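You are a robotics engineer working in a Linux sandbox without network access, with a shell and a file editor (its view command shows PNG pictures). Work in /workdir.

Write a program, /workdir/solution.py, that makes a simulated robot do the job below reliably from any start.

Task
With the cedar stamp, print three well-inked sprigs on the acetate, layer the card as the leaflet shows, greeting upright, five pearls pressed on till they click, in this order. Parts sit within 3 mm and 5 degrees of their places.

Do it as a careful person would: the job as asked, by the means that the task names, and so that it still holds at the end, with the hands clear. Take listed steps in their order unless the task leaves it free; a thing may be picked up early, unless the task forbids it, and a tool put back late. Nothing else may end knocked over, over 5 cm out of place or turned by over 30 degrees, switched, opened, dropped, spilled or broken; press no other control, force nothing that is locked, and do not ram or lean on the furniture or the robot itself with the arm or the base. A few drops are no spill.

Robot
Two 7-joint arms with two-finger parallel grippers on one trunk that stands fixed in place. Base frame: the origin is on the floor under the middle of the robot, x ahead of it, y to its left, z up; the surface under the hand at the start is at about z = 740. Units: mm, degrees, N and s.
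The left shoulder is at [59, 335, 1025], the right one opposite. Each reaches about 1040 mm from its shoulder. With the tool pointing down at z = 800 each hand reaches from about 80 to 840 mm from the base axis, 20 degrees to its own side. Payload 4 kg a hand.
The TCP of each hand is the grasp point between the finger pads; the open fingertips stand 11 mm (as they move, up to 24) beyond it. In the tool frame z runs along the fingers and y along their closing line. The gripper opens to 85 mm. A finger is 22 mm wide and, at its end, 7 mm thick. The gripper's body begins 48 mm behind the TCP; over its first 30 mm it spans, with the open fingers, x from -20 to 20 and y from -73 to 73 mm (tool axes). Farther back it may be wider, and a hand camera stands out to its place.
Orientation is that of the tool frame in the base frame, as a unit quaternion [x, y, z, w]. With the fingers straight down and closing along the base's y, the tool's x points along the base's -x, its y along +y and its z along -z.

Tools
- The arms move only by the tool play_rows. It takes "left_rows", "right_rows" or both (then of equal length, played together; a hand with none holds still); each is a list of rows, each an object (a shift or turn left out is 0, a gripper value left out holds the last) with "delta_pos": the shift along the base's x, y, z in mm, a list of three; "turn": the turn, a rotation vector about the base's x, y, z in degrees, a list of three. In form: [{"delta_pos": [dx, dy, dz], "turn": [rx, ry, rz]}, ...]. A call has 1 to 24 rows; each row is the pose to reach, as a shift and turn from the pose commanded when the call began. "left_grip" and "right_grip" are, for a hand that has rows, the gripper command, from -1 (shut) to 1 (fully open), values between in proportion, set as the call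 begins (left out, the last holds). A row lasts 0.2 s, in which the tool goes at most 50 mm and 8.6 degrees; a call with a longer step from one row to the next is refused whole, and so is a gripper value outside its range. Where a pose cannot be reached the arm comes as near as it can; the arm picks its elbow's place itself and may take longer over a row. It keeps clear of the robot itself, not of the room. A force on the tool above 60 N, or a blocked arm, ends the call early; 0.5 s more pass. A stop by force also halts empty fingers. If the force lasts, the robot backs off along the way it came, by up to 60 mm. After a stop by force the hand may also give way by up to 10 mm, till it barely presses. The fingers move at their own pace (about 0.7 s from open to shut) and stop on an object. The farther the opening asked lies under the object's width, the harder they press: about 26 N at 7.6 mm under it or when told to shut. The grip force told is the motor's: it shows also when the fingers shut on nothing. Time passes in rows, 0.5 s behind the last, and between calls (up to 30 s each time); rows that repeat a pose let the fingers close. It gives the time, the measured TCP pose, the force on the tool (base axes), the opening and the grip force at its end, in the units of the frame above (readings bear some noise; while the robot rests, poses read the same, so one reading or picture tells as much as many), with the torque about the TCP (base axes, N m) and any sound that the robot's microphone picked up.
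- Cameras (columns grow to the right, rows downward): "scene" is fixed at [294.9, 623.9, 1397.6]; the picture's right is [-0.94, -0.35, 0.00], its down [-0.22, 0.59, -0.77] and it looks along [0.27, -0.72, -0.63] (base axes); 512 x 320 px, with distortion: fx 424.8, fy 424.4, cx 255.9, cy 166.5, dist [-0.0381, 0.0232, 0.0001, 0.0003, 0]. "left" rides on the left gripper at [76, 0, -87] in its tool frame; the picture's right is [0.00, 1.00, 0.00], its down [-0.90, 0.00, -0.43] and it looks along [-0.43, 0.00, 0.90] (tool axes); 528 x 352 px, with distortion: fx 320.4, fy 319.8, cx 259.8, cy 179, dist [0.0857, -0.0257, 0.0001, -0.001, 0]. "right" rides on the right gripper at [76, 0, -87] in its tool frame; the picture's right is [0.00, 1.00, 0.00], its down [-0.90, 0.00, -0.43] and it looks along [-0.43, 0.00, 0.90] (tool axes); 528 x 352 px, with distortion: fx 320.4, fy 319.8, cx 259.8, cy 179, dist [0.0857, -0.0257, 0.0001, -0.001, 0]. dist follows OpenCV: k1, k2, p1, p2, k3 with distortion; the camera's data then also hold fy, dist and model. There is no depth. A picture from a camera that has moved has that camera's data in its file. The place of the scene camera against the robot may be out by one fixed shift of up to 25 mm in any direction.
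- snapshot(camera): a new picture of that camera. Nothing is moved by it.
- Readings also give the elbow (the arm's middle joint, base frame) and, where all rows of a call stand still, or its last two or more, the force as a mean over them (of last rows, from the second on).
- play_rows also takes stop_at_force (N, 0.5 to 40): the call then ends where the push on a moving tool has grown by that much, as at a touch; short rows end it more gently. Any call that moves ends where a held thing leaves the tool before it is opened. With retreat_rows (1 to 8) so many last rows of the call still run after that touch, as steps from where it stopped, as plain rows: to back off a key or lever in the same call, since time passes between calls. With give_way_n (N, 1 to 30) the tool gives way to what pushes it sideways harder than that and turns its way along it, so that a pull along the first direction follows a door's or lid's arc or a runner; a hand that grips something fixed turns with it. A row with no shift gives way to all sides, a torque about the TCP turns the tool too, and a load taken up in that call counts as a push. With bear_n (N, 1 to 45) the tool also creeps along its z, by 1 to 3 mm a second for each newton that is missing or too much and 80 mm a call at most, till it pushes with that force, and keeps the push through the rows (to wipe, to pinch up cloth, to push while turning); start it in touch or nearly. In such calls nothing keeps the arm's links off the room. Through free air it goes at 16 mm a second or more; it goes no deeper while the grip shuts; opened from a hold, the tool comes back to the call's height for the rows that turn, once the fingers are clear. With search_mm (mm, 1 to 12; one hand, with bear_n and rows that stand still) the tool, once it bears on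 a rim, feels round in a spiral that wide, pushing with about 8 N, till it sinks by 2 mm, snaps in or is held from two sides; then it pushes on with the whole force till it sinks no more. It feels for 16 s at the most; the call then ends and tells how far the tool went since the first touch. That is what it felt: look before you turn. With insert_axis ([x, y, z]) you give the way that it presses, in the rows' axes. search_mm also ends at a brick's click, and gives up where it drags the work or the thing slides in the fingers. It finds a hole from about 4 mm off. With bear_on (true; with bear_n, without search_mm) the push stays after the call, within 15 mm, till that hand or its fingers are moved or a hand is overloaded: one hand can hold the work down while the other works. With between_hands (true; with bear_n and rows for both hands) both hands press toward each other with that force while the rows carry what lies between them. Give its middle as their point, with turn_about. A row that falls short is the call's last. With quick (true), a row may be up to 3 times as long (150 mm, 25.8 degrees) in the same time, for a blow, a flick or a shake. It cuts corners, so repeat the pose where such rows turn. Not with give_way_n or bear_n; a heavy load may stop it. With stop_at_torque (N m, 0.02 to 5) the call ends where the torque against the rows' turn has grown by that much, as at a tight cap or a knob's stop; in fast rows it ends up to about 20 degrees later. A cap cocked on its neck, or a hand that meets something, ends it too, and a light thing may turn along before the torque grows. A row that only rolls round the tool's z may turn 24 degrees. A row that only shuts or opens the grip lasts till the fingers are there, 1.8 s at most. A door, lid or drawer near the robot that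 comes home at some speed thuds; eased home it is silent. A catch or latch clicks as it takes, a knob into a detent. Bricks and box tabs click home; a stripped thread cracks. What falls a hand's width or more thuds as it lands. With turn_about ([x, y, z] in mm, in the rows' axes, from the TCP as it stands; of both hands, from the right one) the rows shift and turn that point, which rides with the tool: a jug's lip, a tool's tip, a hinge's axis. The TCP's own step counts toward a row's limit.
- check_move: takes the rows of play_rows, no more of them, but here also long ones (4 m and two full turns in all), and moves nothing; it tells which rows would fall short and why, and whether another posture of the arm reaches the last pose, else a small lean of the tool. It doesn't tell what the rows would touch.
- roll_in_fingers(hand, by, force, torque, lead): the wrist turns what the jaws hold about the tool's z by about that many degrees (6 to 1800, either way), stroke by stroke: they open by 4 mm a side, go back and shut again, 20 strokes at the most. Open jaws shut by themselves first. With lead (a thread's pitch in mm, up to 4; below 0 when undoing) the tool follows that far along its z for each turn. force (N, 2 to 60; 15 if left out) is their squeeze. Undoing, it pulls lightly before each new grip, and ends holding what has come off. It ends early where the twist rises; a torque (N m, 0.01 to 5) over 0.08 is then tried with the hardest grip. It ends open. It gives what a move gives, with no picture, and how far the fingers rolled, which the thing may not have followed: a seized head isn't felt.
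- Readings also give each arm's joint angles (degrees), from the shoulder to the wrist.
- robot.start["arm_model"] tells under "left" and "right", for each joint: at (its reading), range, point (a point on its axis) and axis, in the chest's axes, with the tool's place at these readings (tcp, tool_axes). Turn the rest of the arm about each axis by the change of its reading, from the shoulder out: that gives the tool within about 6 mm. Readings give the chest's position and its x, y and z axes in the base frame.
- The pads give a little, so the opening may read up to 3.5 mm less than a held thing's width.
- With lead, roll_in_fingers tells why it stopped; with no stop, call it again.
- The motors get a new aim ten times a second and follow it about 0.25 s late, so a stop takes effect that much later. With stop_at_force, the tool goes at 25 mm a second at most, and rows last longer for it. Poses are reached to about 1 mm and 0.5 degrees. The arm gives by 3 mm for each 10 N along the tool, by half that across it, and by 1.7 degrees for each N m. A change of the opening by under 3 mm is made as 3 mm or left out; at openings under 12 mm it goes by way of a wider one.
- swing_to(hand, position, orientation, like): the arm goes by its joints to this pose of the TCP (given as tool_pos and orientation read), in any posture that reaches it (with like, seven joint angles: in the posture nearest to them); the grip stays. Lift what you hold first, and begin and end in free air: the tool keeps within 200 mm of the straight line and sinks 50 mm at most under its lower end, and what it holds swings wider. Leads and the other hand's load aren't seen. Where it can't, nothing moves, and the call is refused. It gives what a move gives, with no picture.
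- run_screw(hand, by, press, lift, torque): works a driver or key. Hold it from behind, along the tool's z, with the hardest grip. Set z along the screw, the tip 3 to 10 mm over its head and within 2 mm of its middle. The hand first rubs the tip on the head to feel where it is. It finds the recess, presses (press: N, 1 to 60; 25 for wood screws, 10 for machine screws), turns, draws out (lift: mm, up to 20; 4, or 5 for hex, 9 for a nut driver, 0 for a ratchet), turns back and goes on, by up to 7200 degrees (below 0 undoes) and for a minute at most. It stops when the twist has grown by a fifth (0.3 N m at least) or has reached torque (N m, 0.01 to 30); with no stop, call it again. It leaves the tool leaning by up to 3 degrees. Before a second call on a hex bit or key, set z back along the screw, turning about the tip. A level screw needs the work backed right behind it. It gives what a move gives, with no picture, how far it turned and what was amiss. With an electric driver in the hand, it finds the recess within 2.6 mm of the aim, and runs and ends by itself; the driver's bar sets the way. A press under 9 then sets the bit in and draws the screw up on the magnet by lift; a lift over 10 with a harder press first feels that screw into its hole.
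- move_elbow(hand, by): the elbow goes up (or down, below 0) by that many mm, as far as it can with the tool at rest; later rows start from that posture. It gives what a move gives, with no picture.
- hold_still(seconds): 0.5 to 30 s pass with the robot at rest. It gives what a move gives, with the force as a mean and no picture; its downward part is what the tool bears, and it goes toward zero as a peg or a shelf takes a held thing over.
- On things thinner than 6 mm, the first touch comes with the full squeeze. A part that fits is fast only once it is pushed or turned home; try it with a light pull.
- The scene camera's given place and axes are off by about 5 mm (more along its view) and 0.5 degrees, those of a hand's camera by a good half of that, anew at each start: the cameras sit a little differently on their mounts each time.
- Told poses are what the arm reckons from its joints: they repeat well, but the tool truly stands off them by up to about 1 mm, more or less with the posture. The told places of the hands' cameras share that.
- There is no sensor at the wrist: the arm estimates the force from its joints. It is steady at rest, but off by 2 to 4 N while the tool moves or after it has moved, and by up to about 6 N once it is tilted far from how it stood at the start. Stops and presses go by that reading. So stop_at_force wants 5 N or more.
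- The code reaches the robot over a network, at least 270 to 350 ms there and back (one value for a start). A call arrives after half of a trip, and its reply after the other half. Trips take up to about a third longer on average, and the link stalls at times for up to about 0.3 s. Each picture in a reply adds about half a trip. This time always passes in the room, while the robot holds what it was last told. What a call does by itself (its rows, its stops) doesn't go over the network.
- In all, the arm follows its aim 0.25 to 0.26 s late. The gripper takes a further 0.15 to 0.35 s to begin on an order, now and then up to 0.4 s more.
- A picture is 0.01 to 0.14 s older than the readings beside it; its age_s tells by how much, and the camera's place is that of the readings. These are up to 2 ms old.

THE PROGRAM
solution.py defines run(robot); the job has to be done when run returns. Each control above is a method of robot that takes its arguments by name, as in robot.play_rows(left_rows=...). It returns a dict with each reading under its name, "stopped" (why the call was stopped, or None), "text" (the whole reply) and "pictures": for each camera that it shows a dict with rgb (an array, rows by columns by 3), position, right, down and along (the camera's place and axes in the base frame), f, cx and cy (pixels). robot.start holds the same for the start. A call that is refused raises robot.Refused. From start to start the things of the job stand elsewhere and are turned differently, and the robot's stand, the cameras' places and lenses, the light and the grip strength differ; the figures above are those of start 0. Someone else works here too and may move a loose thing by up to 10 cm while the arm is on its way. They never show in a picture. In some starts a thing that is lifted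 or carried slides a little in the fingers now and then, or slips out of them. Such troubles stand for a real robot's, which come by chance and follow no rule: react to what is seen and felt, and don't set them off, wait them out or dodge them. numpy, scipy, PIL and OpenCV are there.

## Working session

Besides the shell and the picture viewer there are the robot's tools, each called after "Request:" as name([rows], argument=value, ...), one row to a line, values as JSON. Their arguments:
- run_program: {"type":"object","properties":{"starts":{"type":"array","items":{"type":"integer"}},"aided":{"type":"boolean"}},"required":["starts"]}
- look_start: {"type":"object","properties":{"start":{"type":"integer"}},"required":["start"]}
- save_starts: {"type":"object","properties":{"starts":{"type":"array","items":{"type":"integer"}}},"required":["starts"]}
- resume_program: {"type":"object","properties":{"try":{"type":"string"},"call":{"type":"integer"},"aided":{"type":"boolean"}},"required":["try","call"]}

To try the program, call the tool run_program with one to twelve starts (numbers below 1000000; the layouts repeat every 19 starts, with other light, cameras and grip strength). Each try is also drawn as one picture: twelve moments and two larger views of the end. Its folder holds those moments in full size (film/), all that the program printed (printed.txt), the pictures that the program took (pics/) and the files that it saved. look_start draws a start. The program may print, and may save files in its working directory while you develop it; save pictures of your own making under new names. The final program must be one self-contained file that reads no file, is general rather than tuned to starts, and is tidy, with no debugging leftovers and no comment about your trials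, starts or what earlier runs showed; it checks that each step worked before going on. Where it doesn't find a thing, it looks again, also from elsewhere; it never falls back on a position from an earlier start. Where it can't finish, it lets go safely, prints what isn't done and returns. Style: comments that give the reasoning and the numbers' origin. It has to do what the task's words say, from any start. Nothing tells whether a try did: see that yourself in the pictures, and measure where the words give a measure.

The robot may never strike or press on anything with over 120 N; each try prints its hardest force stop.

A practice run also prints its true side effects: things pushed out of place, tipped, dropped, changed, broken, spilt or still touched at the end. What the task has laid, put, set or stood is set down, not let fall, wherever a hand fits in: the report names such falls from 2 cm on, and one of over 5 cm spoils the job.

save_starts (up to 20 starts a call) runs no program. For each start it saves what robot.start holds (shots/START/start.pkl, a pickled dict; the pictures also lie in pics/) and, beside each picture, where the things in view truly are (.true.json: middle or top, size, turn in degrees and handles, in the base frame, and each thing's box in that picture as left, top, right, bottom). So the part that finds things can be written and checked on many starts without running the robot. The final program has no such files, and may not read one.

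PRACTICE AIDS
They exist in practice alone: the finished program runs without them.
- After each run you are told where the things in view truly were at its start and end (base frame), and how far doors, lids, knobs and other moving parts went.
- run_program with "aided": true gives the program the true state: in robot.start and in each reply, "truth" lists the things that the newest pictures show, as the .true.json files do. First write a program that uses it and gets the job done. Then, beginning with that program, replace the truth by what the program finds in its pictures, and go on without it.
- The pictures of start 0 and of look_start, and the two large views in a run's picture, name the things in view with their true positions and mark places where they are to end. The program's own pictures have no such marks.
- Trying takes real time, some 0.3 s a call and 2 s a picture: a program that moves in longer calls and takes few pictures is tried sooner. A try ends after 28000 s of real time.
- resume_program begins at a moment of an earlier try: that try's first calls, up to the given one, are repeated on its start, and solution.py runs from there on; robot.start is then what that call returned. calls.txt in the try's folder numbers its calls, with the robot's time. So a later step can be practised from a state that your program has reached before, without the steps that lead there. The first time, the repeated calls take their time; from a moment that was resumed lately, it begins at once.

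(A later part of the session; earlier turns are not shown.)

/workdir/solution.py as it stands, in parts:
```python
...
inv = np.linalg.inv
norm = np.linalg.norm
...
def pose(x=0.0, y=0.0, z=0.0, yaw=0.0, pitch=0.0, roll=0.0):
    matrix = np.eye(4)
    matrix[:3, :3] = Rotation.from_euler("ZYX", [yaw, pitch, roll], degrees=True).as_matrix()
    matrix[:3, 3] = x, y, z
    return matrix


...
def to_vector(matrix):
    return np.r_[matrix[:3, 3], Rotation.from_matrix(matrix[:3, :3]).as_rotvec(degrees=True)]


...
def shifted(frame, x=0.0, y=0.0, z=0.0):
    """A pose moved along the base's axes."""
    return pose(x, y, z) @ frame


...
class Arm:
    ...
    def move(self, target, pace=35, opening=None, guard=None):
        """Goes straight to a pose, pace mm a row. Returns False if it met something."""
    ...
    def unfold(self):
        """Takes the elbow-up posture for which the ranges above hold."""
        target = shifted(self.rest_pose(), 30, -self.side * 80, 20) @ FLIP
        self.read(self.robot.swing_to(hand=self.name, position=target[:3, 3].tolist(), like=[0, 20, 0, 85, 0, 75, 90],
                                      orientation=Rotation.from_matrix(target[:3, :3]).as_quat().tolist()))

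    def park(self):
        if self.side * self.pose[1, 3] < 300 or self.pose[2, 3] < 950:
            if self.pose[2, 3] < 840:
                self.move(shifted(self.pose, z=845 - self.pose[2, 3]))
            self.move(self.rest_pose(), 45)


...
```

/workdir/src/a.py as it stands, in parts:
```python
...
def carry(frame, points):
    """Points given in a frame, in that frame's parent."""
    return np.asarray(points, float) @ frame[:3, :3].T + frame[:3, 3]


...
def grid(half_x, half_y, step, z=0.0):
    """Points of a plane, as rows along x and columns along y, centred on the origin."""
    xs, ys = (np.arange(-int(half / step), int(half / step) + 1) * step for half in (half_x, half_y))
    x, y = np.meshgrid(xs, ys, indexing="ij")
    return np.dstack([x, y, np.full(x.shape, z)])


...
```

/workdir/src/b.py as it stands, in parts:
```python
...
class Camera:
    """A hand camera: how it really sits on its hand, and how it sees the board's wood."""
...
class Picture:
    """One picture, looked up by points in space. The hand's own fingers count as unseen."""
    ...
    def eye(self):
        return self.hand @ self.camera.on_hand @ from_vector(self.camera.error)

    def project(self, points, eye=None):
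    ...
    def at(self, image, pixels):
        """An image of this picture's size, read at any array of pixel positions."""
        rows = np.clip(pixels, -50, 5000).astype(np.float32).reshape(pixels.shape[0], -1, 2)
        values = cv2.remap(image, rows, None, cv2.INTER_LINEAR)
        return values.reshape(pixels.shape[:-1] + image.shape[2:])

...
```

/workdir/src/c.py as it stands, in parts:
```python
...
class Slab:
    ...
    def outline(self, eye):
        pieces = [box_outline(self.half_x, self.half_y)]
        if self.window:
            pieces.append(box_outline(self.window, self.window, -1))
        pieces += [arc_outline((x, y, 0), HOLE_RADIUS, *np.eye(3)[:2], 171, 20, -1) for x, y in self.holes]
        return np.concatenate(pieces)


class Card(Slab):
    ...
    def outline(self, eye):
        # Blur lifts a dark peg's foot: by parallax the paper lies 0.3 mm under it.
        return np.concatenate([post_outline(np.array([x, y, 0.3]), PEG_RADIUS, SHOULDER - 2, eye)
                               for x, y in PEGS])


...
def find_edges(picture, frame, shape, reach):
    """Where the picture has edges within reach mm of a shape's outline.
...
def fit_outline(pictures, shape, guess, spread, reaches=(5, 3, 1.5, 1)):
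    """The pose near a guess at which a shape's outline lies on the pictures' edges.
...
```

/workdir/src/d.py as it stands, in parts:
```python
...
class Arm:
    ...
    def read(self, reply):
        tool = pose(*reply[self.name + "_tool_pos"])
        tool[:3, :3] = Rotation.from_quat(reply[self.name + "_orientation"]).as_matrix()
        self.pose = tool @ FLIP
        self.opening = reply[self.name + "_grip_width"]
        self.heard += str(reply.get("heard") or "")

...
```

View /workdir/runs/013_start0/film.png

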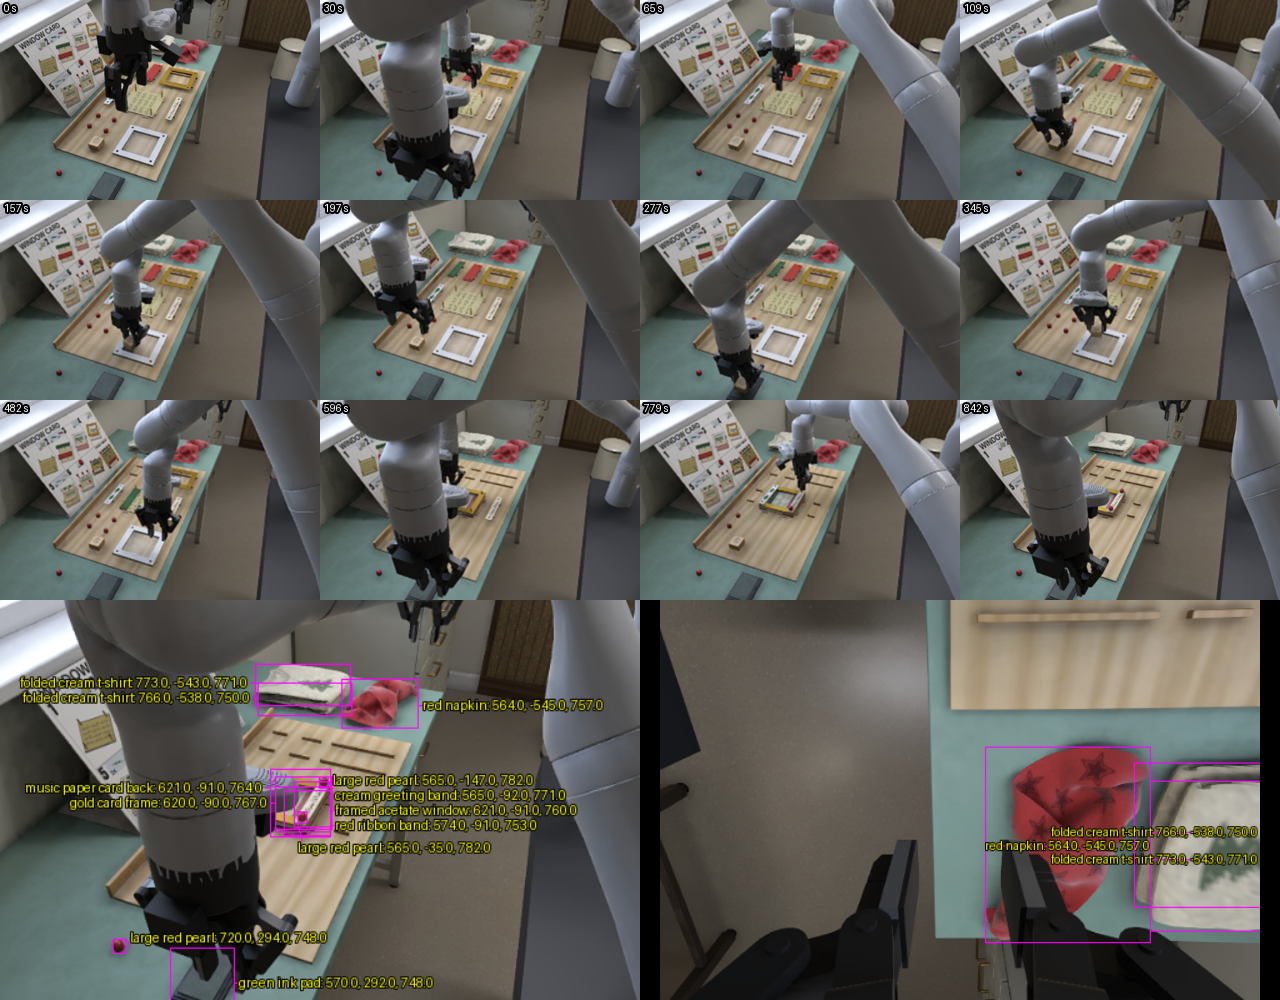

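```bash
cd /workdir && awk '/^\[(4[5-9]|5[0-9]|6[0-4]|7[5-9]|8[0-5]) /' runs/013_start0/dev.log | grep '  \. ' | cut -c1-220; echo; awk '/^\[(46[1-6]|48[2-7]) /' runs/013_start0/dev.log | cut -c1-400
```

```text
[46 t115]   . l 1  [670.7, 163.6, 808.9] F [1.8, 0.3, 0.0] w 36.0 25.7 J7 75.8 
[47 t118]   . l 5  [567.9, 286.4, 808.1] F [1.7, 0.0, 0.2] w 36.0 25.7 J7 87.8 
[49 t120]   . l 1  [565.4, 279.2, 796.2] F [1.1, 0.2, 0.4] w 36.0 25.7 J7 87.4 
[50 t123]   . l 10 {'stop_at_force': 6} [566.0, 279.2, 791.1] F [0.2, 1.3, 0.2] w 36.0 25.9 J7 87.3 ["stopped in row 10 (left hand): the force on the tool changed by as much as was asked; the commanded pose now lies on t
[51 t125]   . l 8 {'bear_n': 14} [567.4, 278.8, 790.8] F [-1.9, 1.0, 13.6] w 36.0 25.7 J7 87.2 
[52 t127]   . l 2  [565.9, 278.7, 796.1] F [0.7, 0.5, -0.7] w 36.0 25.7 J7 87.1 
[53 t128]   . l 1  [566.4, 285.0, 795.8] F [2.0, 1.3, 0.5] w 36.0 26.1 J7 87.7 
[54 t131]   . l 9 {'stop_at_force': 6} [565.9, 284.5, 791.2] F [0.8, 0.4, 0.3] w 36.0 26.2 J7 88.0 ["stopped in row 9 (left hand): the force on the tool changed by as much as was asked; the commanded pose now lies on the
[55 t134]   . l 8 {'bear_n': 14} [567.2, 284.5, 790.9] F [-2.0, 1.0, 14.0] w 36.0 26.2 J7 87.8 
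[56 t135]   . l 2  [566.3, 284.3, 796.2] F [1.4, -0.1, 0.4] w 36.0 26.0 J7 87.4 
[57 t136]   . l 1  [566.3, 290.4, 796.2] F [-0.1, -1.3, 0.0] w 36.0 25.9 J7 88.0 
[58 t139]   . l 10 {'stop_at_force': 6} [566.3, 290.5, 791.2] F [1.2, -1.3, 0.3] w 36.0 25.8 J7 87.9 ["stopped in row 10 (left hand): the force on the tool changed by as much as was asked; the commanded pose now lies on 
[59 t141]   . l 8 {'bear_n': 14} [567.3, 290.5, 790.9] F [-0.4, -1.2, 13.5] w 36.0 26.2 J7 87.9 
[60 t143]   . l 2  [566.1, 291.2, 795.4] F [2.0, 0.4, 0.7] w 36.0 25.9 J7 87.9 
[61 t144]   . l 1  [566.0, 296.2, 795.9] F [0.1, -0.2, -0.5] w 36.0 25.9 J7 88.3 
[62 t147]   . l 9 {'stop_at_force': 6} [566.4, 296.2, 791.2] F [2.4, -0.4, 1.6] w 36.0 25.8 J7 87.9 ["stopped in row 9 (left hand): the force on the tool changed by as much as was asked; the commanded pose now lies on th
[63 t149]   . l 8 {'bear_n': 14} [567.3, 296.2, 790.9] F [0.0, -1.3, 13.5] w 36.0 25.4 J7 88.1 
[64 t150]   . l 2  [566.1, 297.2, 796.0] F [1.4, 1.1, 0.0] w 36.0 25.4 J7 87.9 
[75 t170]   . l 1  [562.9, 129.2, 808.8] F [1.5, 1.2, -0.1] w 36.0 25.9 J7 83.4 
[76 t172]   . l 5  [567.2, 288.0, 808.6] F [0.5, 1.1, -1.2] w 36.0 25.5 J7 86.9 
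[78 t174]   . l 1  [569.0, 278.4, 795.5] F [1.0, -0.4, -0.9] w 36.0 25.6 J7 85.9 
[79 t176]   . l 9 {'stop_at_force': 6} [569.2, 278.8, 791.1] F [0.6, 0.8, 0.7] w 36.0 26.0 J7 85.9 ["stopped in row 9 (left hand): the force on the tool changed by as much as was asked; the commanded pose now lies on the
[80 t179]   . l 8 {'bear_n': 14} [570.5, 278.8, 790.9] F [-1.4, 0.8, 13.9] w 36.0 25.4 J7 85.8 
[81 t180]   . l 2  [568.7, 279.6, 796.1] F [1.3, -0.7, -1.3] w 36.0 25.8 J7 85.8 
[82 t181]   . l 1  [570.4, 283.9, 796.5] F [0.9, 0.4, 0.8] w 36.0 25.7 J7 86.1 
[83 t184]   . l 10 {'stop_at_force': 6} [569.9, 285.4, 790.9] F [-0.3, 0.4, 5.0] w 36.0 25.8 J7 86.6 
[84 t185]   . l 1  [569.0, 285.7, 802.6] F [0.6, -0.9, -1.8] w 36.0 25.5 J7 86.2 
[85 t187]   . l 5  [670.5, 161.6, 809.2] F [0.8, -0.3, 0.1] w 36.0 25.5 J7 75.0 

[461 t790]   . l 11 {'stop_at_force': 13} [566.3, -146.4, 799.1] F [-1.6, 1.0, 9.7] w 16.0 25.3 J7 -82.4 ['heard: snap']
[461 t790] press_pearl => True
[462 t792]   . l 1 {'left_grip': -0.4117647058823529} [566.3, -146.3, 799.1] F [2.7, 0.7, 0.5] w 25.2 0.1 J7 -82.5 
[463 t794]   . l 4  [566.8, -145.6, 847.0] F [2.0, -1.3, -1.1] w 25.2 0.0 J7 -83.1 
[463 t794] plan pearl left [ -6.38  -1.71  11.53  15.   -16.     0.  ]
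[464 t797]   . l 22 {'left_grip': -0.3411764705882353} [626.5, -77.9, 839.6] F [1.5, 0.7, 0.0] w 27.9 0.1 J7 -4.3 ['left hand out of reach, approached as far as the arm can: row 11 (row 11: joint 4 at its end (1 is at the shoulder); short by 5.0 mm and 4.0 degrees)']
[464 t797] plan pearl left [ -4.32  -2.49  11.33  30.   -12.     0.  ]
[465 t802]   . l 16 {'left_grip': -0.3411764705882353} [736.2, 95.2, 829.2] F [1.3, -0.1, 0.1] w 27.9 0.0 J7 152.2 
[466 t802] look 63 left
[466 t802] spot pearl True [740.95  97.85 762.22   0.     0.     0.  ] m0.90 s1.00 TRUE [740.0, 98.0, 754.0] y0.0 t0 z[746.0, 762.0]
[482 t827]   . l 16 {'stop_at_force': 6} [672.3, -35.3, 802.1] F [1.2, -0.4, 2.3] w 16.0 25.9 J7 156.8 
[483 t830]   . l 11 {'stop_at_force': 13} [672.6, -35.2, 800.8] F [1.7, 0.4, 9.3] w 16.0 26.1 J7 157.1 ['heard: snap']
[483 t830] press_pearl => True
[484 t832]   . l 1 {'left_grip': -0.4117647058823529} [672.5, -35.1, 800.8] F [1.0, 0.0, 0.3] w 24.8 0.1 J7 157.2 
[485 t834]   . l 4  [671.8, -34.8, 848.5] F [1.2, 0.9, -2.4] w 24.8 0.1 J7 156.2 
[485 t834] plan pearl left [ -4.1    7.1   11.61 -60.   -20.     0.  ]
[486 t838]   . l 22 {'left_grip': -0.3411764705882353} [685.7, 76.4, 840.9] F [2.4, -0.4, -1.3] w 27.5 0.1 J7 47.8 ['left hand out of reach, approached as far as the arm can: row 13 (row 13: joint 4 at its end (1 is at the shoulder); short by 4.0 mm and 4.0 degrees)']
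[487 t842]   . l 10  [451.4, 409.4, 999.4] F [2.9, 0.2, -0.3] w 27.5 0.1 J7 153.6 
[487 t842] END cpu 38.808812158
```

```bash
cd /workdir && awk '/^\[(219|22[0-9]|23[0-9]|24[0-9]) /' runs/013_start0/dev.log | grep '  \. ' | cut -c1-200; echo;  awk '/^\[(40[7-9]|41[0-9]|42[0-5]) /' runs/013_start0/dev.log | grep '  \. ' | cut -c1-200
```

```text
[220 t430]   . r 1  [573.2, -90.3, 807.2] F [1.0, -0.4, 0.3] w 42.2 25.9 J7 59.9 
[221 t431]   . r 1  [573.4, -90.5, 807.7] F [-0.1, -0.1, 1.0] w 42.2 25.8 J7 60.0 
[222 t432]   . r 1  [572.6, -90.7, 807.0] F [-0.2, -0.3, 2.1] w 42.2 25.1 J7 60.3 
[223 t433]   . r 1  [572.5, -90.7, 807.0] F [-0.2, -1.0, 1.4] w 42.2 26.0 J7 59.8 
[224 t434]   . r 1  [573.0, -90.6, 808.7] F [-0.6, 0.1, 1.1] w 42.2 25.8 J7 59.8 
[225 t435]   . r 1  [573.7, -91.4, 806.7] F [-2.0, -0.1, 1.0] w 42.2 25.8 J7 60.3 
[226 t436]   . r 1  [572.0, -90.5, 807.9] F [-1.2, -0.1, 0.8] w 42.2 25.9 J7 59.3 
[227 t439]   . r 11 {'stop_at_force': 6} [573.2, -90.5, 797.6] F [-0.4, 1.2, 2.2] w 42.2 26.2 J7 59.7 
[228 t440]   . r 1  [573.2, -90.7, 797.6] F [-1.2, 1.2, 1.1] w 42.2 25.5 J7 60.1 
[229 t441]   . r 1  [571.8, -90.5, 798.3] F [-0.2, 0.5, 0.1] w 42.2 25.4 J7 59.6 
[230 t442]   . r 1  [573.3, -91.2, 797.3] F [-0.5, 0.4, 1.4] w 42.2 26.1 J7 59.7 
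[231 t443]   . r 1  [573.1, -90.7, 798.7] F [-1.1, -0.2, 0.6] w 42.2 25.6 J7 60.1 
[232 t444]   . r 1  [573.2, -90.1, 797.1] F [-0.5, 0.1, 0.6] w 42.2 25.7 J7 59.6 
[233 t445]   . r 1  [573.3, -90.0, 798.7] F [-0.8, -0.2, 0.2] w 42.2 24.9 J7 59.2 
[234 t446]   . r 1  [572.8, -91.8, 797.7] F [0.0, 0.2, 1.2] w 42.2 25.6 J7 60.1 
[235 t449]   . r 8 {'stop_at_force': 6} [572.7, -91.5, 795.5] F [-0.4, 0.2, 2.8] w 42.2 25.5 J7 59.8 ["stopped in row 8 (right hand): the force on the tool changed by as much as was asked; the command
[236 t451]   . r 5  [572.4, -91.8, 809.3] F [-0.3, 0.2, -0.4] w 42.2 26.1 J7 59.9 
[238 t452]   . r 1  [572.9, -90.1, 807.4] F [-0.3, -0.3, 0.6] w 42.2 25.7 J7 59.1 
[239 t454]   . r 1  [571.7, -90.4, 806.9] F [-0.6, 0.1, 0.6] w 42.2 25.9 J7 59.1 
[240 t454]   . r 1  [573.4, -90.9, 808.3] F [-1.7, 0.1, -0.8] w 42.2 25.2 J7 58.8 
[241 t456]   . r 1  [572.0, -91.3, 806.6] F [-1.1, 0.1, 0.0] w 42.2 26.0 J7 59.2 
[242 t457]   . r 1  [572.6, -89.9, 807.0] F [-0.5, -1.8, 0.2] w 42.2 25.8 J7 59.1 
[243 t458]   . r 1  [573.2, -90.9, 807.9] F [-0.4, -0.1, -0.4] w 42.2 25.6 J7 59.2 
[244 t459]   . r 1  [571.8, -91.1, 807.9] F [0.1, 0.0, 0.6] w 42.2 25.7 J7 59.2 
[245 t462]   . r 11 {'stop_at_force': 6} [572.5, -90.7, 797.9] F [-0.5, -0.6, 1.2] w 42.2 26.2 J7 58.4 
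[246 t463]   . r 1  [572.5, -90.7, 797.8] F [-0.4, -0.4, 0.9] w 42.2 25.6 J7 58.8 
[247 t465]   . r 8 {'stop_at_force': 6} [572.4, -90.4, 792.1] F [-0.5, 0.1, 1.4] w 42.2 25.9 J7 59.2 
[249 t471]   . r 22 {'stop_at_force': 6} [572.3, -90.3, 773.3] F [-0.7, -0.6, 4.0] w 42.2 25.8 J7 58.8 ["stopped in row 22 (right hand): the force on the tool changed by as much as was asked; the comm

[408 t704]   . l 1  [565.9, -90.8, 809.0] F [2.9, -0.3, 0.1] w 22.8 25.6 J7 47.1 
[409 t705]   . l 1  [565.0, -91.4, 810.6] F [1.4, 0.5, -0.7] w 22.8 25.9 J7 46.8 
[410 t706]   . l 1  [566.1, -91.1, 809.4] F [2.2, 0.6, -0.6] w 22.8 26.1 J7 46.9 
[411 t707]   . l 1  [565.2, -91.5, 811.3] F [1.5, -0.8, -1.2] w 22.8 25.5 J7 46.6 
[412 t708]   . l 1  [565.3, -90.8, 809.4] F [0.9, 0.2, 0.9] w 22.8 25.9 J7 46.9 
[413 t709]   . l 1  [564.9, -91.1, 809.9] F [1.2, 0.6, -0.4] w 22.8 25.9 J7 47.1 
[414 t710]   . l 1  [564.9, -91.0, 809.2] F [2.5, 0.9, -0.9] w 22.8 25.3 J7 46.9 
[415 t713]   . l 9 {'stop_at_force': 6} [565.4, -90.8, 801.0] F [2.0, 0.2, 0.9] w 22.8 25.9 J7 46.6 
[416 t714]   . l 1  [565.7, -92.0, 799.8] F [1.5, 0.1, 0.9] w 22.8 26.3 J7 46.6 
[417 t715]   . l 1  [564.7, -91.5, 800.8] F [0.5, -0.1, -0.6] w 22.8 25.4 J7 46.9 
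[418 t716]   . l 1  [565.3, -90.7, 800.8] F [1.1, 0.9, 0.8] w 22.8 25.8 J7 47.1 
[419 t717]   . l 1  [565.7, -90.4, 800.3] F [2.5, 0.8, 0.6] w 22.8 25.6 J7 47.0 
[420 t718]   . l 1  [565.2, -92.1, 800.0] F [1.6, 0.1, 0.8] w 22.8 26.1 J7 46.5 
[421 t719]   . l 1  [565.3, -91.1, 800.4] F [2.3, 1.0, 0.4] w 22.8 25.7 J7 46.6 
[422 t720]   . l 1  [565.4, -91.2, 800.4] F [1.4, 0.9, 0.2] w 22.8 25.7 J7 47.0 
[423 t723]   . l 8 {'stop_at_force': 6} [565.3, -91.3, 794.0] F [1.7, 0.9, -0.4] w 22.8 25.3 J7 47.0 
[425 t725]   . l 3 {'stop_at_force': 6} [565.4, -91.2, 792.5] F [1.2, 1.8, 0.7] w 22.8 25.9 J7 47.0 
```

```bash
cd /workdir && cat > dev/x_settle.py <<'EOF'

def run(robot):
    np.set_printoptions(suppress=True, precision=2, linewidth=200)
    arms = [Arm(robot, "left"), Arm(robot, "right")]
    for a in arms: a.unfold()
    rng = np.random.default_rng(1)
    def step(arm, d, turn, n=1):
        arm.run({arm.name + "_rows": [{"delta_pos": (np.array(d) * k / n).tolist(), "turn": (np.array(turn) * k / n).tolist()} for k in range(1, n + 1)]})
    out = open('x.log', 'w')
    for arm in arms:
        for mode in ('pos', 'posyaw', 'descend', 'descend_half', 'none'):
            errs = []
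            for k in range(4):
                target = pose(rng.choice([564, 620, 676]), rng.uniform(-90, 60), 860, arm.side * 90)
                arm.move(shifted(target, rng.uniform(-60, 60), rng.uniform(-120, 120), 20)); arm.move(shifted(target, z=2))
                es = []
                for i in range(7):
                    if mode != 'pos' and mode != 'posyaw': target = shifted(target, z=-2)
                    d = target[:3, 3] - arm.pose[:3, 3]; t = to_vector(target @ inv(arm.pose))[3:]
                    if mode == 'pos': step(arm, d, [0, 0, 0])
                    if mode == 'posyaw': step(arm, d, t * [0, 0, 1])
                    if mode == 'descend': step(arm, d, t * [0, 0, 1], 2)
                    if mode == 'descend_half': step(arm, d * [.6, .6, 1], t * [0, 0, .6], 2)
                    if mode == 'none': step(arm, d * [0, 0, 1], t * 0, 2)
                    es.append(np.r_[arm.pose[:3, 3] - target[:3, 3], to_vector(arm.pose @ inv(target))[3:]])
                es = np.array(es); errs.append(es)
                print(arm.name, mode, target[:3, 3], '\n', es.T, file=out)
            errs = np.array(errs)
            print(arm.name, mode, 'xy', norm(errs[..., :2], axis=2).mean(0), 'yaw', abs(errs[..., 5]).mean(0))
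        arm.park()
EOF
cat src/[a-d].py dev/x_settle.py > solution.py
```

```text
(no output)
```

Request:
run_program(starts=[0], aided=true)

```text
start 0: the program crashed; ended at 122 s after 93 calls; force stops 0; side effects: none; picture: runs/014_start0/film.png
truly, at the start (base frame, mm): cedar stamp middle [670.0, 165.0, 758.0], turned -90.0 degrees; framed acetate window middle [540.0, 110.0, 750.0], turned -90.0 degrees; red ribbon band middle [660.0, -290.0, 757.0], turned -90.0 degrees; green spacer band middle [738.0, -290.0, 757.0], turned -90.0 degrees; gold card frame middle [540.0, -290.0, 757.0], turned -90.0 degrees; cream greeting band middle [495.0, -90.0, 757.0], turned -90.0 degrees; white holly band middle [742.0, -90.0, 761.0], turned -90.0 degrees; large red pearl middle [740.0, 40.0, 754.0], turned -90.0 degrees; large red pearl middle [675.0, 40.0, 754.0], turned -90.0 degrees; large red pearl middle [740.0, 98.0, 754.0], turned -90.0 degrees; large red pearl middle [675.0, 98.0, 754.0], turned -90.0 degrees; large red pearl middle [720.0, 294.0, 748.0], turned 62.0 degrees; music paper card back middle [620.0, -90.0, 764.0], turned -90.0 degrees; card project board middle [620.0, -90.0, 755.0], turned -90.0 degrees; green ink pad middle [565.0, 290.0, 748.0], turned -90.0 degrees
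truly, at the end (base frame, mm): cedar stamp middle [670.0, 165.0, 758.0], turned -90.0 degrees; framed acetate window middle [540.0, 110.0, 750.0], turned -90.0 degrees; red ribbon band middle [660.0, -290.0, 757.0], turned -90.0 degrees; green spacer band middle [738.0, -290.0, 757.0], turned -90.0 degrees; gold card frame middle [540.0, -290.0, 757.0], turned -90.0 degrees; cream greeting band middle [495.0, -90.0, 757.0], turned -90.0 degrees; white holly band middle [742.0, -90.0, 761.0], turned -90.0 degrees; large red pearl middle [740.0, 40.0, 754.0], turned -90.0 degrees; large red pearl middle [675.0, 40.0, 754.0], turned -90.0 degrees; large red pearl middle [740.0, 98.0, 754.0], turned -90.0 degrees; large red pearl middle [675.0, 98.0, 754.0], turned -90.0 degrees; large red pearl middle [720.0, 294.0, 748.0], turned 62.0 degrees; music paper card back middle [620.0, -90.0, 764.0], turned -90.0 degrees; card project board middle [620.0, -90.0, 755.0], turned -90.0 degrees; card leaflet middle [931.0, -132.0, 873.0], turned -90.0 degrees; red napkin middle [564.0, -545.0, 757.0], its own corners [[629.0, -448.0, 745.0], [587.0, -514.0, 740.0], [487.0, -640.0, 741.0], [609.0, -533.0, 778.0]], 28% lying open
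left pos xy [0.51 0.8  0.71 0.54 0.69 0.6  0.58] yaw [0.14 0.18 0.16 0.16 0.16 0.18 0.16]
left posyaw xy [0.23 0.41 0.31 0.26 0.64 0.43 0.75] yaw [0.12 0.08 0.12 0.12 0.04 0.04 0.04]
Traceback (most recent call last):
  File "solution.py", line 784, in run
    arm.move(shifted(target, rng.uniform(-60, 60), rng.uniform(-120, 120), 20)); arm.move(shifted(target, z=2))
    ~~~~~~~~^^^^^^^^^^^^^^^^^^^^^^^^^^^^^^^^^^^^^^^^^^^^^^^^^^^^^^^^^^^^^^^^^^^
  File "solution.py", line 714, in move
    raise Trouble(f"the {self.name} arm cannot get to {np.round(target[:3, 3])}")
<run_path>.Trouble: the left arm cannot get to [679. -94. 880.]
```

```bash
cd /workdir && cat runs/014_start0/x.log | head -70; sed -i 's/rng.choice(\[564, 620, 676\]), rng.uniform(-90, 60), 860/rng.choice([564, 620, 676]), arm.side * rng.uniform(0, 60), 830/; s/rng.uniform(-60, 60), rng.uniform(-120, 120), 20/rng.uniform(-60, 0), arm.side * rng.uniform(0, 120), 20/' dev/x_settle.py; cat src/[a-d].py dev/x_settle.py > solution.py
```

```text
left pos [620.    52.57 860.  ] 
 [[ 0.    0.3   0.   -0.1   0.4  -0.2  -0.1 ]
 [ 0.33 -0.77  0.43  0.33 -0.77  0.83 -0.17]
 [ 0.1   0.1   0.3   0.2  -1.4   0.2   0.6 ]
 [ 0.08  0.08  0.08  0.08  0.08  0.08  0.08]
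 [-0.24 -0.24 -0.24 -0.24 -0.24 -0.24 -0.24]
 [ 0.    0.    0.    0.    0.    0.    0.  ]]
left pos [620.   -43.23 860.  ] 
 [[ 0.2  -0.9   0.6  -0.6   0.5  -0.1  -0.1 ]
 [-0.07 -0.37  0.33  0.03  0.43  0.53 -0.97]
 [ 0.6  -0.5   0.9  -1.    0.2   0.    0.4 ]
 [-0.16 -0.16 -0.08 -0.16 -0.08 -0.08 -0.08]
 [ 0.32  0.32  0.24  0.32  0.24  0.24  0.24]
 [ 0.16  0.16  0.16  0.08  0.16  0.16  0.16]]
left pos [564.    -7.56 860.  ] 
 [[ 0.7  -0.4   0.4  -0.7   0.7  -0.4  -0.3 ]
 [ 0.06 -0.74  1.06 -0.34  0.16 -0.34 -0.24]
 [ 0.4   0.6  -0.5   0.2  -0.5   0.5   0.3 ]
 [ 0.08  0.08  0.08  0.08  0.08  0.08  0.08]
 [-0.08 -0.08 -0.24 -0.08 -0.08 -0.24 -0.08]
 [-0.32 -0.4  -0.32 -0.4  -0.32 -0.4  -0.32]]
left pos [620.    -9.28 860.  ] 
 [[ 0.8  -0.3  -0.3  -0.3   0.5   0.5  -0.6 ]
 [ 0.08  0.48 -0.52 -0.32  0.08 -0.02  0.48]
 [ 0.5  -0.1  -0.5   0.5   0.1   0.2  -0.4 ]
 [ 0.08  0.   -0.08 -0.08 -0.08 -0.08 -0.08]
 [-0.08  0.32  0.24  0.24  0.24  0.24  0.24]
 [ 0.08  0.16  0.16  0.16  0.16  0.16  0.16]]
left posyaw [564.   -21.98 860.  ] 
 [[-0.1   0.8  -0.5   0.    0.   -0.4   0.2 ]
 [-0.12  0.38  0.18  0.28 -0.72  0.58 -0.92]
 [ 0.8  -0.4   0.3  -0.5   0.8  -0.9   0.8 ]
 [ 0.16  0.16  0.16  0.16  0.16  0.16  0.16]
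 [-0.   -0.   -0.   -0.   -0.   -0.   -0.  ]
 [-0.32  0.16  0.08 -0.4   0.08  0.08  0.08]]
left posyaw [564.   -59.48 860.  ] 
 [[ 0.    0.1   0.1   0.    0.1   0.1  -0.2 ]
 [-0.12 -0.02  0.08 -0.02 -0.02 -0.02  0.18]
 [ 0.4   0.    0.1   0.    0.1   0.1  -1.  ]
 [ 0.08  0.08  0.08  0.08  0.08  0.08  0.08]
 [ 0.08  0.08  0.08  0.08  0.08  0.08  0.08]
 [ 0.16  0.16 -0.4   0.08  0.08  0.08  0.08]]
left posyaw [564.   -17.22 860.  ] 
 [[ 0.1   0.2   0.1   0.2  -0.3   0.3  -0.9 ]
 [ 0.22  0.22  0.22  0.32 -0.88  0.42 -0.18]
 [-0.3   0.2   0.    0.1   0.2  -0.1  -0.2 ]
 [ 0.    0.    0.    0.    0.    0.    0.  ]
 [-0.   -0.   -0.   -0.   -0.   -0.   -0.  ]
 [ 0.    0.    0.    0.    0.    0.    0.  ]]
left posyaw [564.    18.72 860.  ] 
 [[ 0.3   0.3   0.3   0.3  -0.6   0.4  -0.8 ]
 [ 0.28  0.18  0.18  0.18 -0.52  0.08 -0.32]
 [-0.1   0.1   0.1   0.1  -0.1   0.1  -0.1 ]
 [ 0.    0.    0.    0.    0.    0.    0.  ]
 [-0.   -0.   -0.   -0.   -0.   -0.   -0.  ]
 [ 0.    0.    0.    0.    0.    0.    0.  ]]
left descend [676.    55.49 846.  ] 
 [[-0.2   0.2  -0.4  -0.2   0.1  -0.1   0.5 ]
 [-0.49 -0.59  0.31  0.11  0.21  0.11 -0.39]
 [-0.5   0.1  -0.4   0.8  -0.9   0.1  -0.1 ]
 [ 0.24  0.24  0.24  0.24  0.24  0.24  0.16]
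 [ 0.24  0.24  0.24  0.24  0.24  0.24  0.16]
 [-0.08 -0.08 -0.08 -0.08 -0.08  0.4  -0.08]]
left descend [564.     3.52 846.  ] 
 [[ 0.6  -0.2  -0.4   0.5  -0.5   0.6  -0.1 ]
 [ 0.08 -0.42  0.48 -0.02 -0.32 -0.12  0.08]
 [-0.1   0.3  -0.2  -0.1   0.1   0.    0.1 ]
 [ 0.    0.    0.    0.    0.    0.   -0.08]
 [ 0.16  0.16  0.16  0.16  0.16  0.16  0.08]
 [-0.16 -0.16  0.32 -0.16 -0.16  0.32 -0.16]]
```

Request:
run_program(starts=[0], aided=true)

```text
start 0: the program ran to its end; ended at 475 s after 366 calls; force stops 0; side effects: none; picture: runs/015_start0/film.png
truly, at the start (base frame, mm): cedar stamp middle [670.0, 165.0, 758.0], turned -90.0 degrees; framed acetate window middle [540.0, 110.0, 750.0], turned -90.0 degrees; red ribbon band middle [660.0, -290.0, 757.0], turned -90.0 degrees; green spacer band middle [738.0, -290.0, 757.0], turned -90.0 degrees; gold card frame middle [540.0, -290.0, 757.0], turned -90.0 degrees; cream greeting band middle [495.0, -90.0, 757.0], turned -90.0 degrees; white holly band middle [742.0, -90.0, 761.0], turned -90.0 degrees; large red pearl middle [740.0, 40.0, 754.0], turned -90.0 degrees; large red pearl middle [675.0, 40.0, 754.0], turned -90.0 degrees; large red pearl middle [740.0, 98.0, 754.0], turned -90.0 degrees; large red pearl middle [675.0, 98.0, 754.0], turned -90.0 degrees; large red pearl middle [720.0, 294.0, 748.0], turned 62.0 degrees; music paper card back middle [620.0, -90.0, 764.0], turned -90.0 degrees; card project board middle [620.0, -90.0, 755.0], turned -90.0 degrees; green ink pad middle [565.0, 290.0, 748.0], turned -90.0 degrees
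truly, at the end (base frame, mm): cedar stamp middle [670.0, 165.0, 758.0], turned -90.0 degrees; framed acetate window middle [540.0, 110.0, 750.0], turned -90.0 degrees; red ribbon band middle [660.0, -290.0, 757.0], turned -90.0 degrees; green spacer band middle [738.0, -290.0, 757.0], turned -90.0 degrees; gold card frame middle [540.0, -290.0, 757.0], turned -90.0 degrees; cream greeting band middle [495.0, -90.0, 757.0], turned -90.0 degrees; white holly band middle [742.0, -90.0, 761.0], turned -90.0 degrees; large red pearl middle [675.0, 40.0, 754.0], turned -90.0 degrees; large red pearl middle [740.0, 98.0, 754.0], turned -90.0 degrees; large red pearl middle [675.0, 98.0, 754.0], turned -90.0 degrees; large red pearl middle [720.0, 294.0, 748.0], turned 62.0 degrees; red napkin middle [564.0, -545.0, 757.0], its own corners [[629.0, -448.0, 745.0], [587.0, -514.0, 740.0], [487.0, -640.0, 741.0], [609.0, -533.0, 778.0]], 28% lying open; green ink pad middle [565.0, 290.0, 748.0], turned -90.0 degrees; folded cream t-shirt middle [773.0, -543.0, 771.0], turned -89.0 degrees; folded cream t-shirt middle [766.0, -538.0, 750.0], turned -91.0 degrees; music paper card back middle [620.0, -90.0, 764.0], turned -90.0 degrees
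left pos xy [0.7  0.76 0.95 0.81 0.7  0.76 0.81] yaw [0.08 0.08 0.08 0.08 0.08 0.08 0.08]
left posyaw xy [0.28 0.3  0.32 0.31 0.31 0.87 0.46] yaw [0.08 0.14 0.1  0.06 0.06 0.12 0.06]
left descend xy [0.49 0.69 0.45 0.5  0.49 0.5  0.39] yaw [0.04 0.04 0.04 0.04 0.12 0.16 0.06]
left descend_half xy [0.39 0.43 0.43 0.41 0.37 0.39 0.44] yaw [0. 0. 0. 0. 0. 0. 0.]
left none xy [0.6  0.56 0.41 0.31 0.67 0.68 0.7 ] yaw [0.28 0.28 0.28 0.28 0.28 0.26 0.3 ]
right pos xy [0.93 0.48 0.68 0.58 0.36 0.47 0.54] yaw [0.2 0.2 0.2 0.2 0.2 0.2 0.2]
right posyaw xy [0.63 0.76 0.81 0.64 0.55 0.61 0.68] yaw [0.16 0.18 0.24 0.26 0.18 0.22 0.18]
right descend xy [0.55 0.61 0.65 0.7  0.53 0.75 0.77] yaw [0.14 0.14 0.26 0.16 0.18 0.28 0.16]
right descend_half xy [0.57 0.52 0.65 0.33 0.48 0.36 0.56] yaw [0.12 0.18 0.12 0.12 0.16 0.22 0.26]
right none xy [0.62 0.55 0.71 0.67 0.78 0.82 0.62] yaw [0.22 0.22 0.22 0.22 0.22 0.22 0.22]
```

```bash
cd /workdir && grep -A3 -E 'none|descend_half' runs/015_start0/x.log | grep -v '^--' | head -70
```

```text
left descend_half [564.    15.61 816.  ] 
 [[-0.5  -0.3  -0.1   0.3   0.3   0.    0.3 ]
 [ 0.09  0.09 -0.31 -0.31 -0.31  0.59 -0.71]
 [ 0.7  -0.1  -0.1  -0.5   0.8  -0.4   0.5 ]
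left descend_half [620.    30.65 816.  ] 
 [[-0.2  -0.2   0.3   0.1  -0.2  -0.3  -0.1 ]
 [ 0.45  0.35 -0.65 -0.25  0.15  0.15 -0.05]
 [-1.    0.2  -0.3   0.7  -0.4   0.5   0.1 ]
left descend_half [620.  41. 816.] 
 [[ 0.3   0.1   0.3   0.6  -0.2   0.   -0.1 ]
 [ 0.    0.8  -0.2  -0.2   0.3  -0.1   0.  ]
 [ 0.9   0.1  -0.4  -0.4   0.4  -0.4   1.3 ]
left descend_half [676.    48.14 816.  ] 
 [[-0.2   0.1   0.3   0.2  -0.3   0.3  -0.2 ]
 [ 0.16  0.16  0.06 -0.24 -0.34 -0.44  0.76]
 [-0.1   0.4  -0.1  -0.3   0.2  -0.1  -0.1 ]
left none [564.    51.68 816.  ] 
 [[ 0.3   0.7   0.6  -0.1   0.1   0.2   0.  ]
 [-0.08 -0.28 -0.28 -0.58 -0.58 -0.58  0.52]
 [ 0.1   0.   -0.1  -0.1   0.1   0.   -0.1 ]
left none [676.    16.44 816.  ] 
 [[-0.4  -0.4  -0.3  -0.2  -0.4  -1.1  -1.  ]
 [-0.04  0.16  0.06 -0.04  1.06  0.56  0.16]
 [-0.8   0.5   0.    0.   -0.5  -0.3   0.9 ]
left none [564.    50.13 816.  ] 
 [[ 0.5   0.4   0.4   0.3   0.6   0.5   0.6 ]
 [-0.33 -0.23 -0.23 -0.13 -0.33 -0.33 -0.23]
 [-0.6   0.4  -0.1  -0.3   0.   -0.2   0.3 ]
left none [676.    38.36 816.  ] 
 [[ 0.7   0.5  -0.2  -0.1   0.1   0.2   0.  ]
 [ 0.84  0.34  0.04 -0.06 -0.26 -0.16  0.64]
 [ 0.3   0.   -0.2  -0.4   0.9  -0.5   0.4 ]
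right descend_half [676.   -45.79 816.  ] 
 [[ 0.1   0.5   0.    0.2   0.    0.3  -0.5 ]
 [ 0.19 -0.51 -0.11 -0.21  0.69 -0.31  0.79]
 [-0.1  -0.1   0.4  -0.2   0.3   0.2  -1.4 ]
right descend_half [564.   -22.57 816.  ] 
 [[-0.9   0.    0.    0.    0.    0.    0.2 ]
 [-0.23  0.17  0.37  0.07  0.17  0.07 -0.63]
 [ 0.    0.3   0.   -0.1  -0.1   0.4  -0.4 ]
right descend_half [620.   -35.19 816.  ] 
 [[ 0.6   0.1  -0.4   0.   -0.3   0.1   0.2 ]
 [-0.01 -0.51  0.59 -0.51  0.79 -0.51 -0.41]
 [-0.5  -0.8   0.2  -0.2   0.2   0.3  -0.2 ]
right descend_half [620.  -21.9 816. ] 
 [[-0.2   0.3  -1.3   0.2   0.2   0.4   0.2 ]
 [ 0.5  -0.6   0.5  -0.4   0.    0.    0.  ]
 [ 0.   -0.1   0.2   0.2   0.1  -0.4   0.8 ]
right none [564.   -12.19 816.  ] 
 [[ 0.4   0.3   0.7   0.8   0.9   0.9   0.4 ]
 [-0.11 -0.31  0.09 -0.11  0.09  0.09  0.09]
 [ 0.7   0.5  -0.1  -0.2  -0.1   0.1  -0.1 ]
right none [564.   -18.78 816.  ] 
 [[-0.3  -0.1  -0.1  -0.1   0.    0.    0.3 ]
 [-1.32 -1.32 -1.42 -1.22 -1.22 -1.32 -1.02]
 [ 0.5   0.   -0.1  -0.3   0.3   0.2   0.1 ]
right none [676.   -47.47 816.  ] 
 [[ 0.    0.    0.    0.3   0.5   0.5  -0.4 ]
 [-0.13 -0.13  0.07 -0.13  0.07  0.27 -0.03]
 [-0.2   0.1  -0.2   0.4  -0.7   0.8  -0.6 ]
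right none [676.   -55.06 816.  ] 
 [[ 0.2   0.2   0.3   0.2   0.4   0.4   0.2 ]
 [ 0.56  0.26  0.56  0.26  0.26  0.26  0.56]
 [ 0.1  -0.2   0.    0.6  -0.5   0.8  -0.2 ]
```

```bash
cd /workdir && cat > dev/t0.py <<'EOF'
import sys, pickle, types, glob, numpy as np, cv2
np.set_printoptions(suppress=True, precision=2, linewidth=200)
S = types.ModuleType('S'); sys.modules['S'] = S
exec(compile(''.join(open(f).read() for f in sorted(glob.glob('/workdir/src/[a-g].py'))), 'S', 'exec'), S.__dict__)
SH = {s.name: s for s in vars(S).values() if isinstance(s, S.Slab)}
def load(run, n):
    d = pickle.load(open(glob.glob(f'/workdir/runs/{run}*')[0] + f'/p{n:03d}.pkl', 'rb'))
    cam = S.Camera.__new__(S.Camera); cam.on_hand, cam.error, cam.wood = d['cam'][:3]; cam.notes = None
    p = S.Picture(d['data'], cam, d['tcp'], d['w']); p.d = d
    return p
def v(T): return np.r_[T[:3, 3], S.Rotation.from_matrix(T[:3, :3]).as_euler('ZYX', degrees=True)]
def draw(p, items=(), sc=2, clear=False):
    im = cv2.resize(p.d['data']['rgb'], None, fx=sc, fy=sc, interpolation=cv2.INTER_CUBIC).copy()
    if clear:
        m = cv2.resize(p.clear, None, fx=sc, fy=sc, interpolation=cv2.INTER_NEAREST) == 0
        im[m] = im[m] * 0.6 + np.array([0, 0, 90])
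    for shape, T, col in items:
        o = shape.outline(S.carry(S.inv(T), p.eye[:3, 3]))
        for q in p.project(S.carry(T, o[:, 0])): cv2.circle(im, tuple(np.round((q + .5) * sc - .5).astype(int).tolist()), 1, col, -1)
    return im
def save(ims, name='/workdir/pics/o.png', cols=2):
    ims = list(ims)
    while len(ims) % cols: ims.append(np.zeros_like(ims[0]))
    cv2.imwrite(name, np.vstack([np.hstack(ims[i:i + cols]) for i in range(0, len(ims), cols)])[..., ::-1])
EOF
cat > dev/u1.py <<'EOF'
from t0 import *
p = load('013', 47); H = S.HOLLY
exp = p.hand @ p.d['hold']; print(v(p.d['hold']), p.d['w'])
f = S.fit_outline([p], H, exp, np.array([4, 4, 2, 2, 2, 3]), (4, 2, 1, 1)); print(f.match, f.seen, v(S.inv(p.hand) @ f.frame))
im = draw(p, [(H, exp, (255, 0, 255)), (H, f.frame, (0, 255, 255))], 3, True)
for reach in (4, 2):
    e = S.find_edges(p, exp, H, reach)
    for q in e[1]: cv2.circle(im, tuple(np.round((q + .5) * 3 - .5).astype(int).tolist()), 2, (255, 0, 0) if reach == 4 else (0, 0, 255), -1)
save([im], cols=1)
EOF
cd dev && python u1.py
```

```text
[ -0.89  -0.18 -20.88  90.    -0.09  -7.7 ] 21.8
0.5777777777777777 0.6716417910447762 [ -0.48   0.45 -23.65  89.52   1.07 -11.53]
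```

View /workdir/pics/o.png

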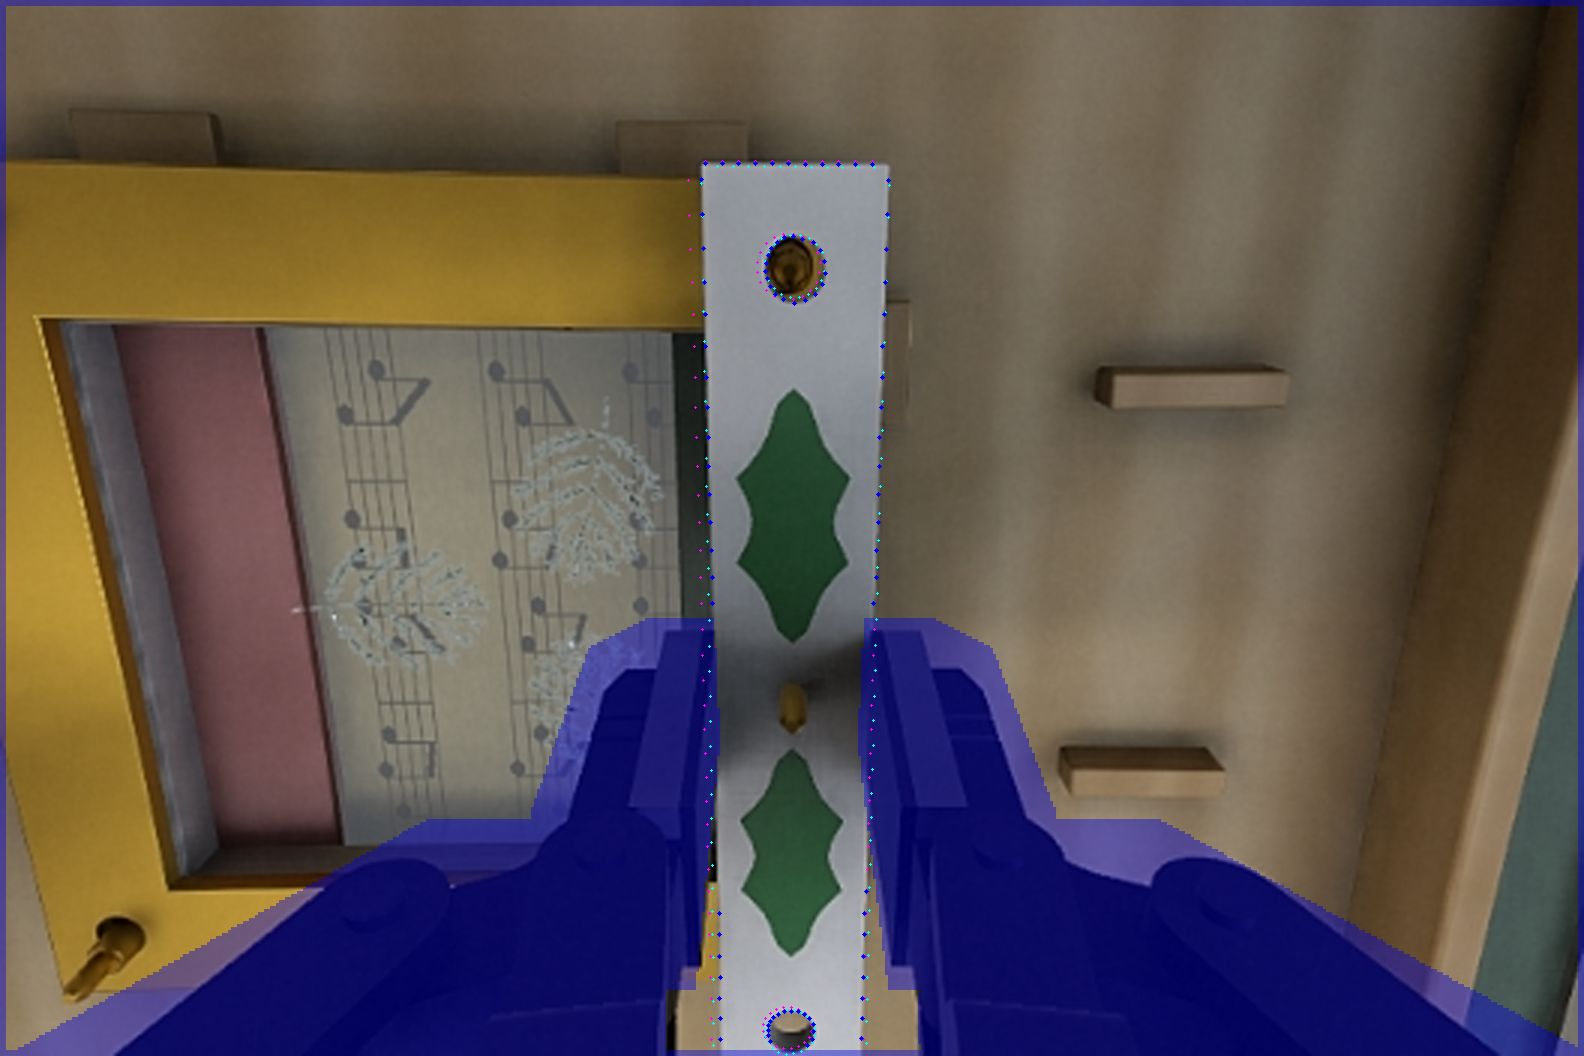

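```bash
cd /workdir && grep -B2 ' pick ' runs/013_start0/dev.log | grep -E "grip': -1|pick" | cut -c1-140; cd dev; cat > u2.py <<'EOF'
from t0 import *
ims=[]
for n,T in ((38,S.pose(541.4,109.9,747)),(41,S.pose(621.2,-90.5,757)),(58,S.pose(621.2,-90.5,757))):
    p=load('013',n)
    g=S.carry(T,S.grid(50,50,0.2))[::-1,::-1]
    im=p.at(p.d['data']['rgb'],p.project(g))
    ims.append(np.clip(im*1.4,0,255).astype(np.uint8))
save(ims,cols=3)
EOF
python u2.py
```

```text
[43 t112]   . l 1 {'left_grip': -1.0} [670.6, 163.6, 781.7] F [1.7, 0.9, 1.5] w 36.0 25.8 J7 76.0 
[44 t113] pick stamp hold [  0.18   0.32 -12.02 179.91  -0.33   0.16]
[97 t208]   . l 1 {'left_grip': -1.0} [670.6, 163.8, 780.9] F [0.8, -0.6, 1.3] w 36.0 25.6 J7 74.3 
[98 t209] pick stamp hold [ -0.25   0.11 -11.24 179.78   0.24  -0.08]
[123 t250]   . l 1 {'left_grip': -1.0} [671.4, 163.0, 781.6] F [0.7, -1.0, 1.1] w 36.0 25.7 J7 73.2 
[124 t251] pick stamp hold [  0.91   0.28 -11.9  179.62   0.08  -0.08]
[195 t390]   . r 1 {'right_grip': -1.0} [738.3, -289.7, 778.4] F [-0.7, 0.6, 1.3] w 29.9 25.6 J7 83.8 
[196 t392] pick green band hold [  0.51  -0.34 -17.88  90.11  -0.24  -0.24]
[215 t423]   . r 1 {'right_grip': -1.0} [660.1, -290.0, 776.4] F [-0.2, -0.5, 1.9] w 42.2 25.7 J7 81.4 
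[216 t425] pick red band hold [ -0.21  -0.21 -17.07  89.88   0.08  -0.08]
[259 t489]   . l 1 {'left_grip': -1.0} [484.5, 109.8, 772.3] F [1.5, 0.3, 1.1] w 20.4 25.9 J7 57.7 
[260 t490] pick acetate window hold [  0.18 -56.94 -17.4  -89.93   0.08  -0.24]
[289 t535]   . r 1 {'right_grip': -1.0} [597.2, -290.7, 777.6] F [0.3, 1.0, 0.9] w 20.4 25.8 J7 81.3 
[290 t537] pick gold frame hold [  0.04 -57.19 -19.39  90.09  -0.08  -0.24]
[321 t579]   . r 1 {'right_grip': -1.0} [742.7, -93.8, 779.0] F [-0.7, -0.6, 0.9] w 21.8 25.5 J7 73.5 
[322 t580] pick holly band hold [ -0.89  -0.18 -20.88  90.    -0.09  -7.7 ]
[403 t698]   . l 1 {'left_grip': -1.0} [495.9, -90.5, 778.1] F [2.0, 0.9, 1.4] w 22.8 25.9 J7 41.4 
[404 t700] pick greeting band hold [  0.04  -0.5  -19.21 -90.25  -0.16   0.  ]
[434 t741]   . l 1 {'left_grip': -1.0} [675.8, 40.7, 771.6] F [2.2, 0.1, -1.3] w 15.6 25.8 J7 -48.9 
[435 t742] pick pearl hold [ -0.38   0.66  -9.41 149.87  -0.25  -0.05]
[451 t772]   . l 1 {'left_grip': -1.0} [676.6, 98.3, 772.0] F [1.7, 0.6, -0.6] w 16.0 25.5 J7 -57.1 
[452 t774] pick pearl hold [  0.22  -0.35  -9.9  135.08   0.38  -0.28]
[469 t809]   . l 1 {'left_grip': -1.0} [736.6, 95.6, 773.7] F [1.9, 0.1, 0.1] w 16.0 25.7 J7 152.2 
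[470 t811] pick pearl hold [  2.39  -0.26 -12.24 -30.87  10.33  -6.2 ]
```

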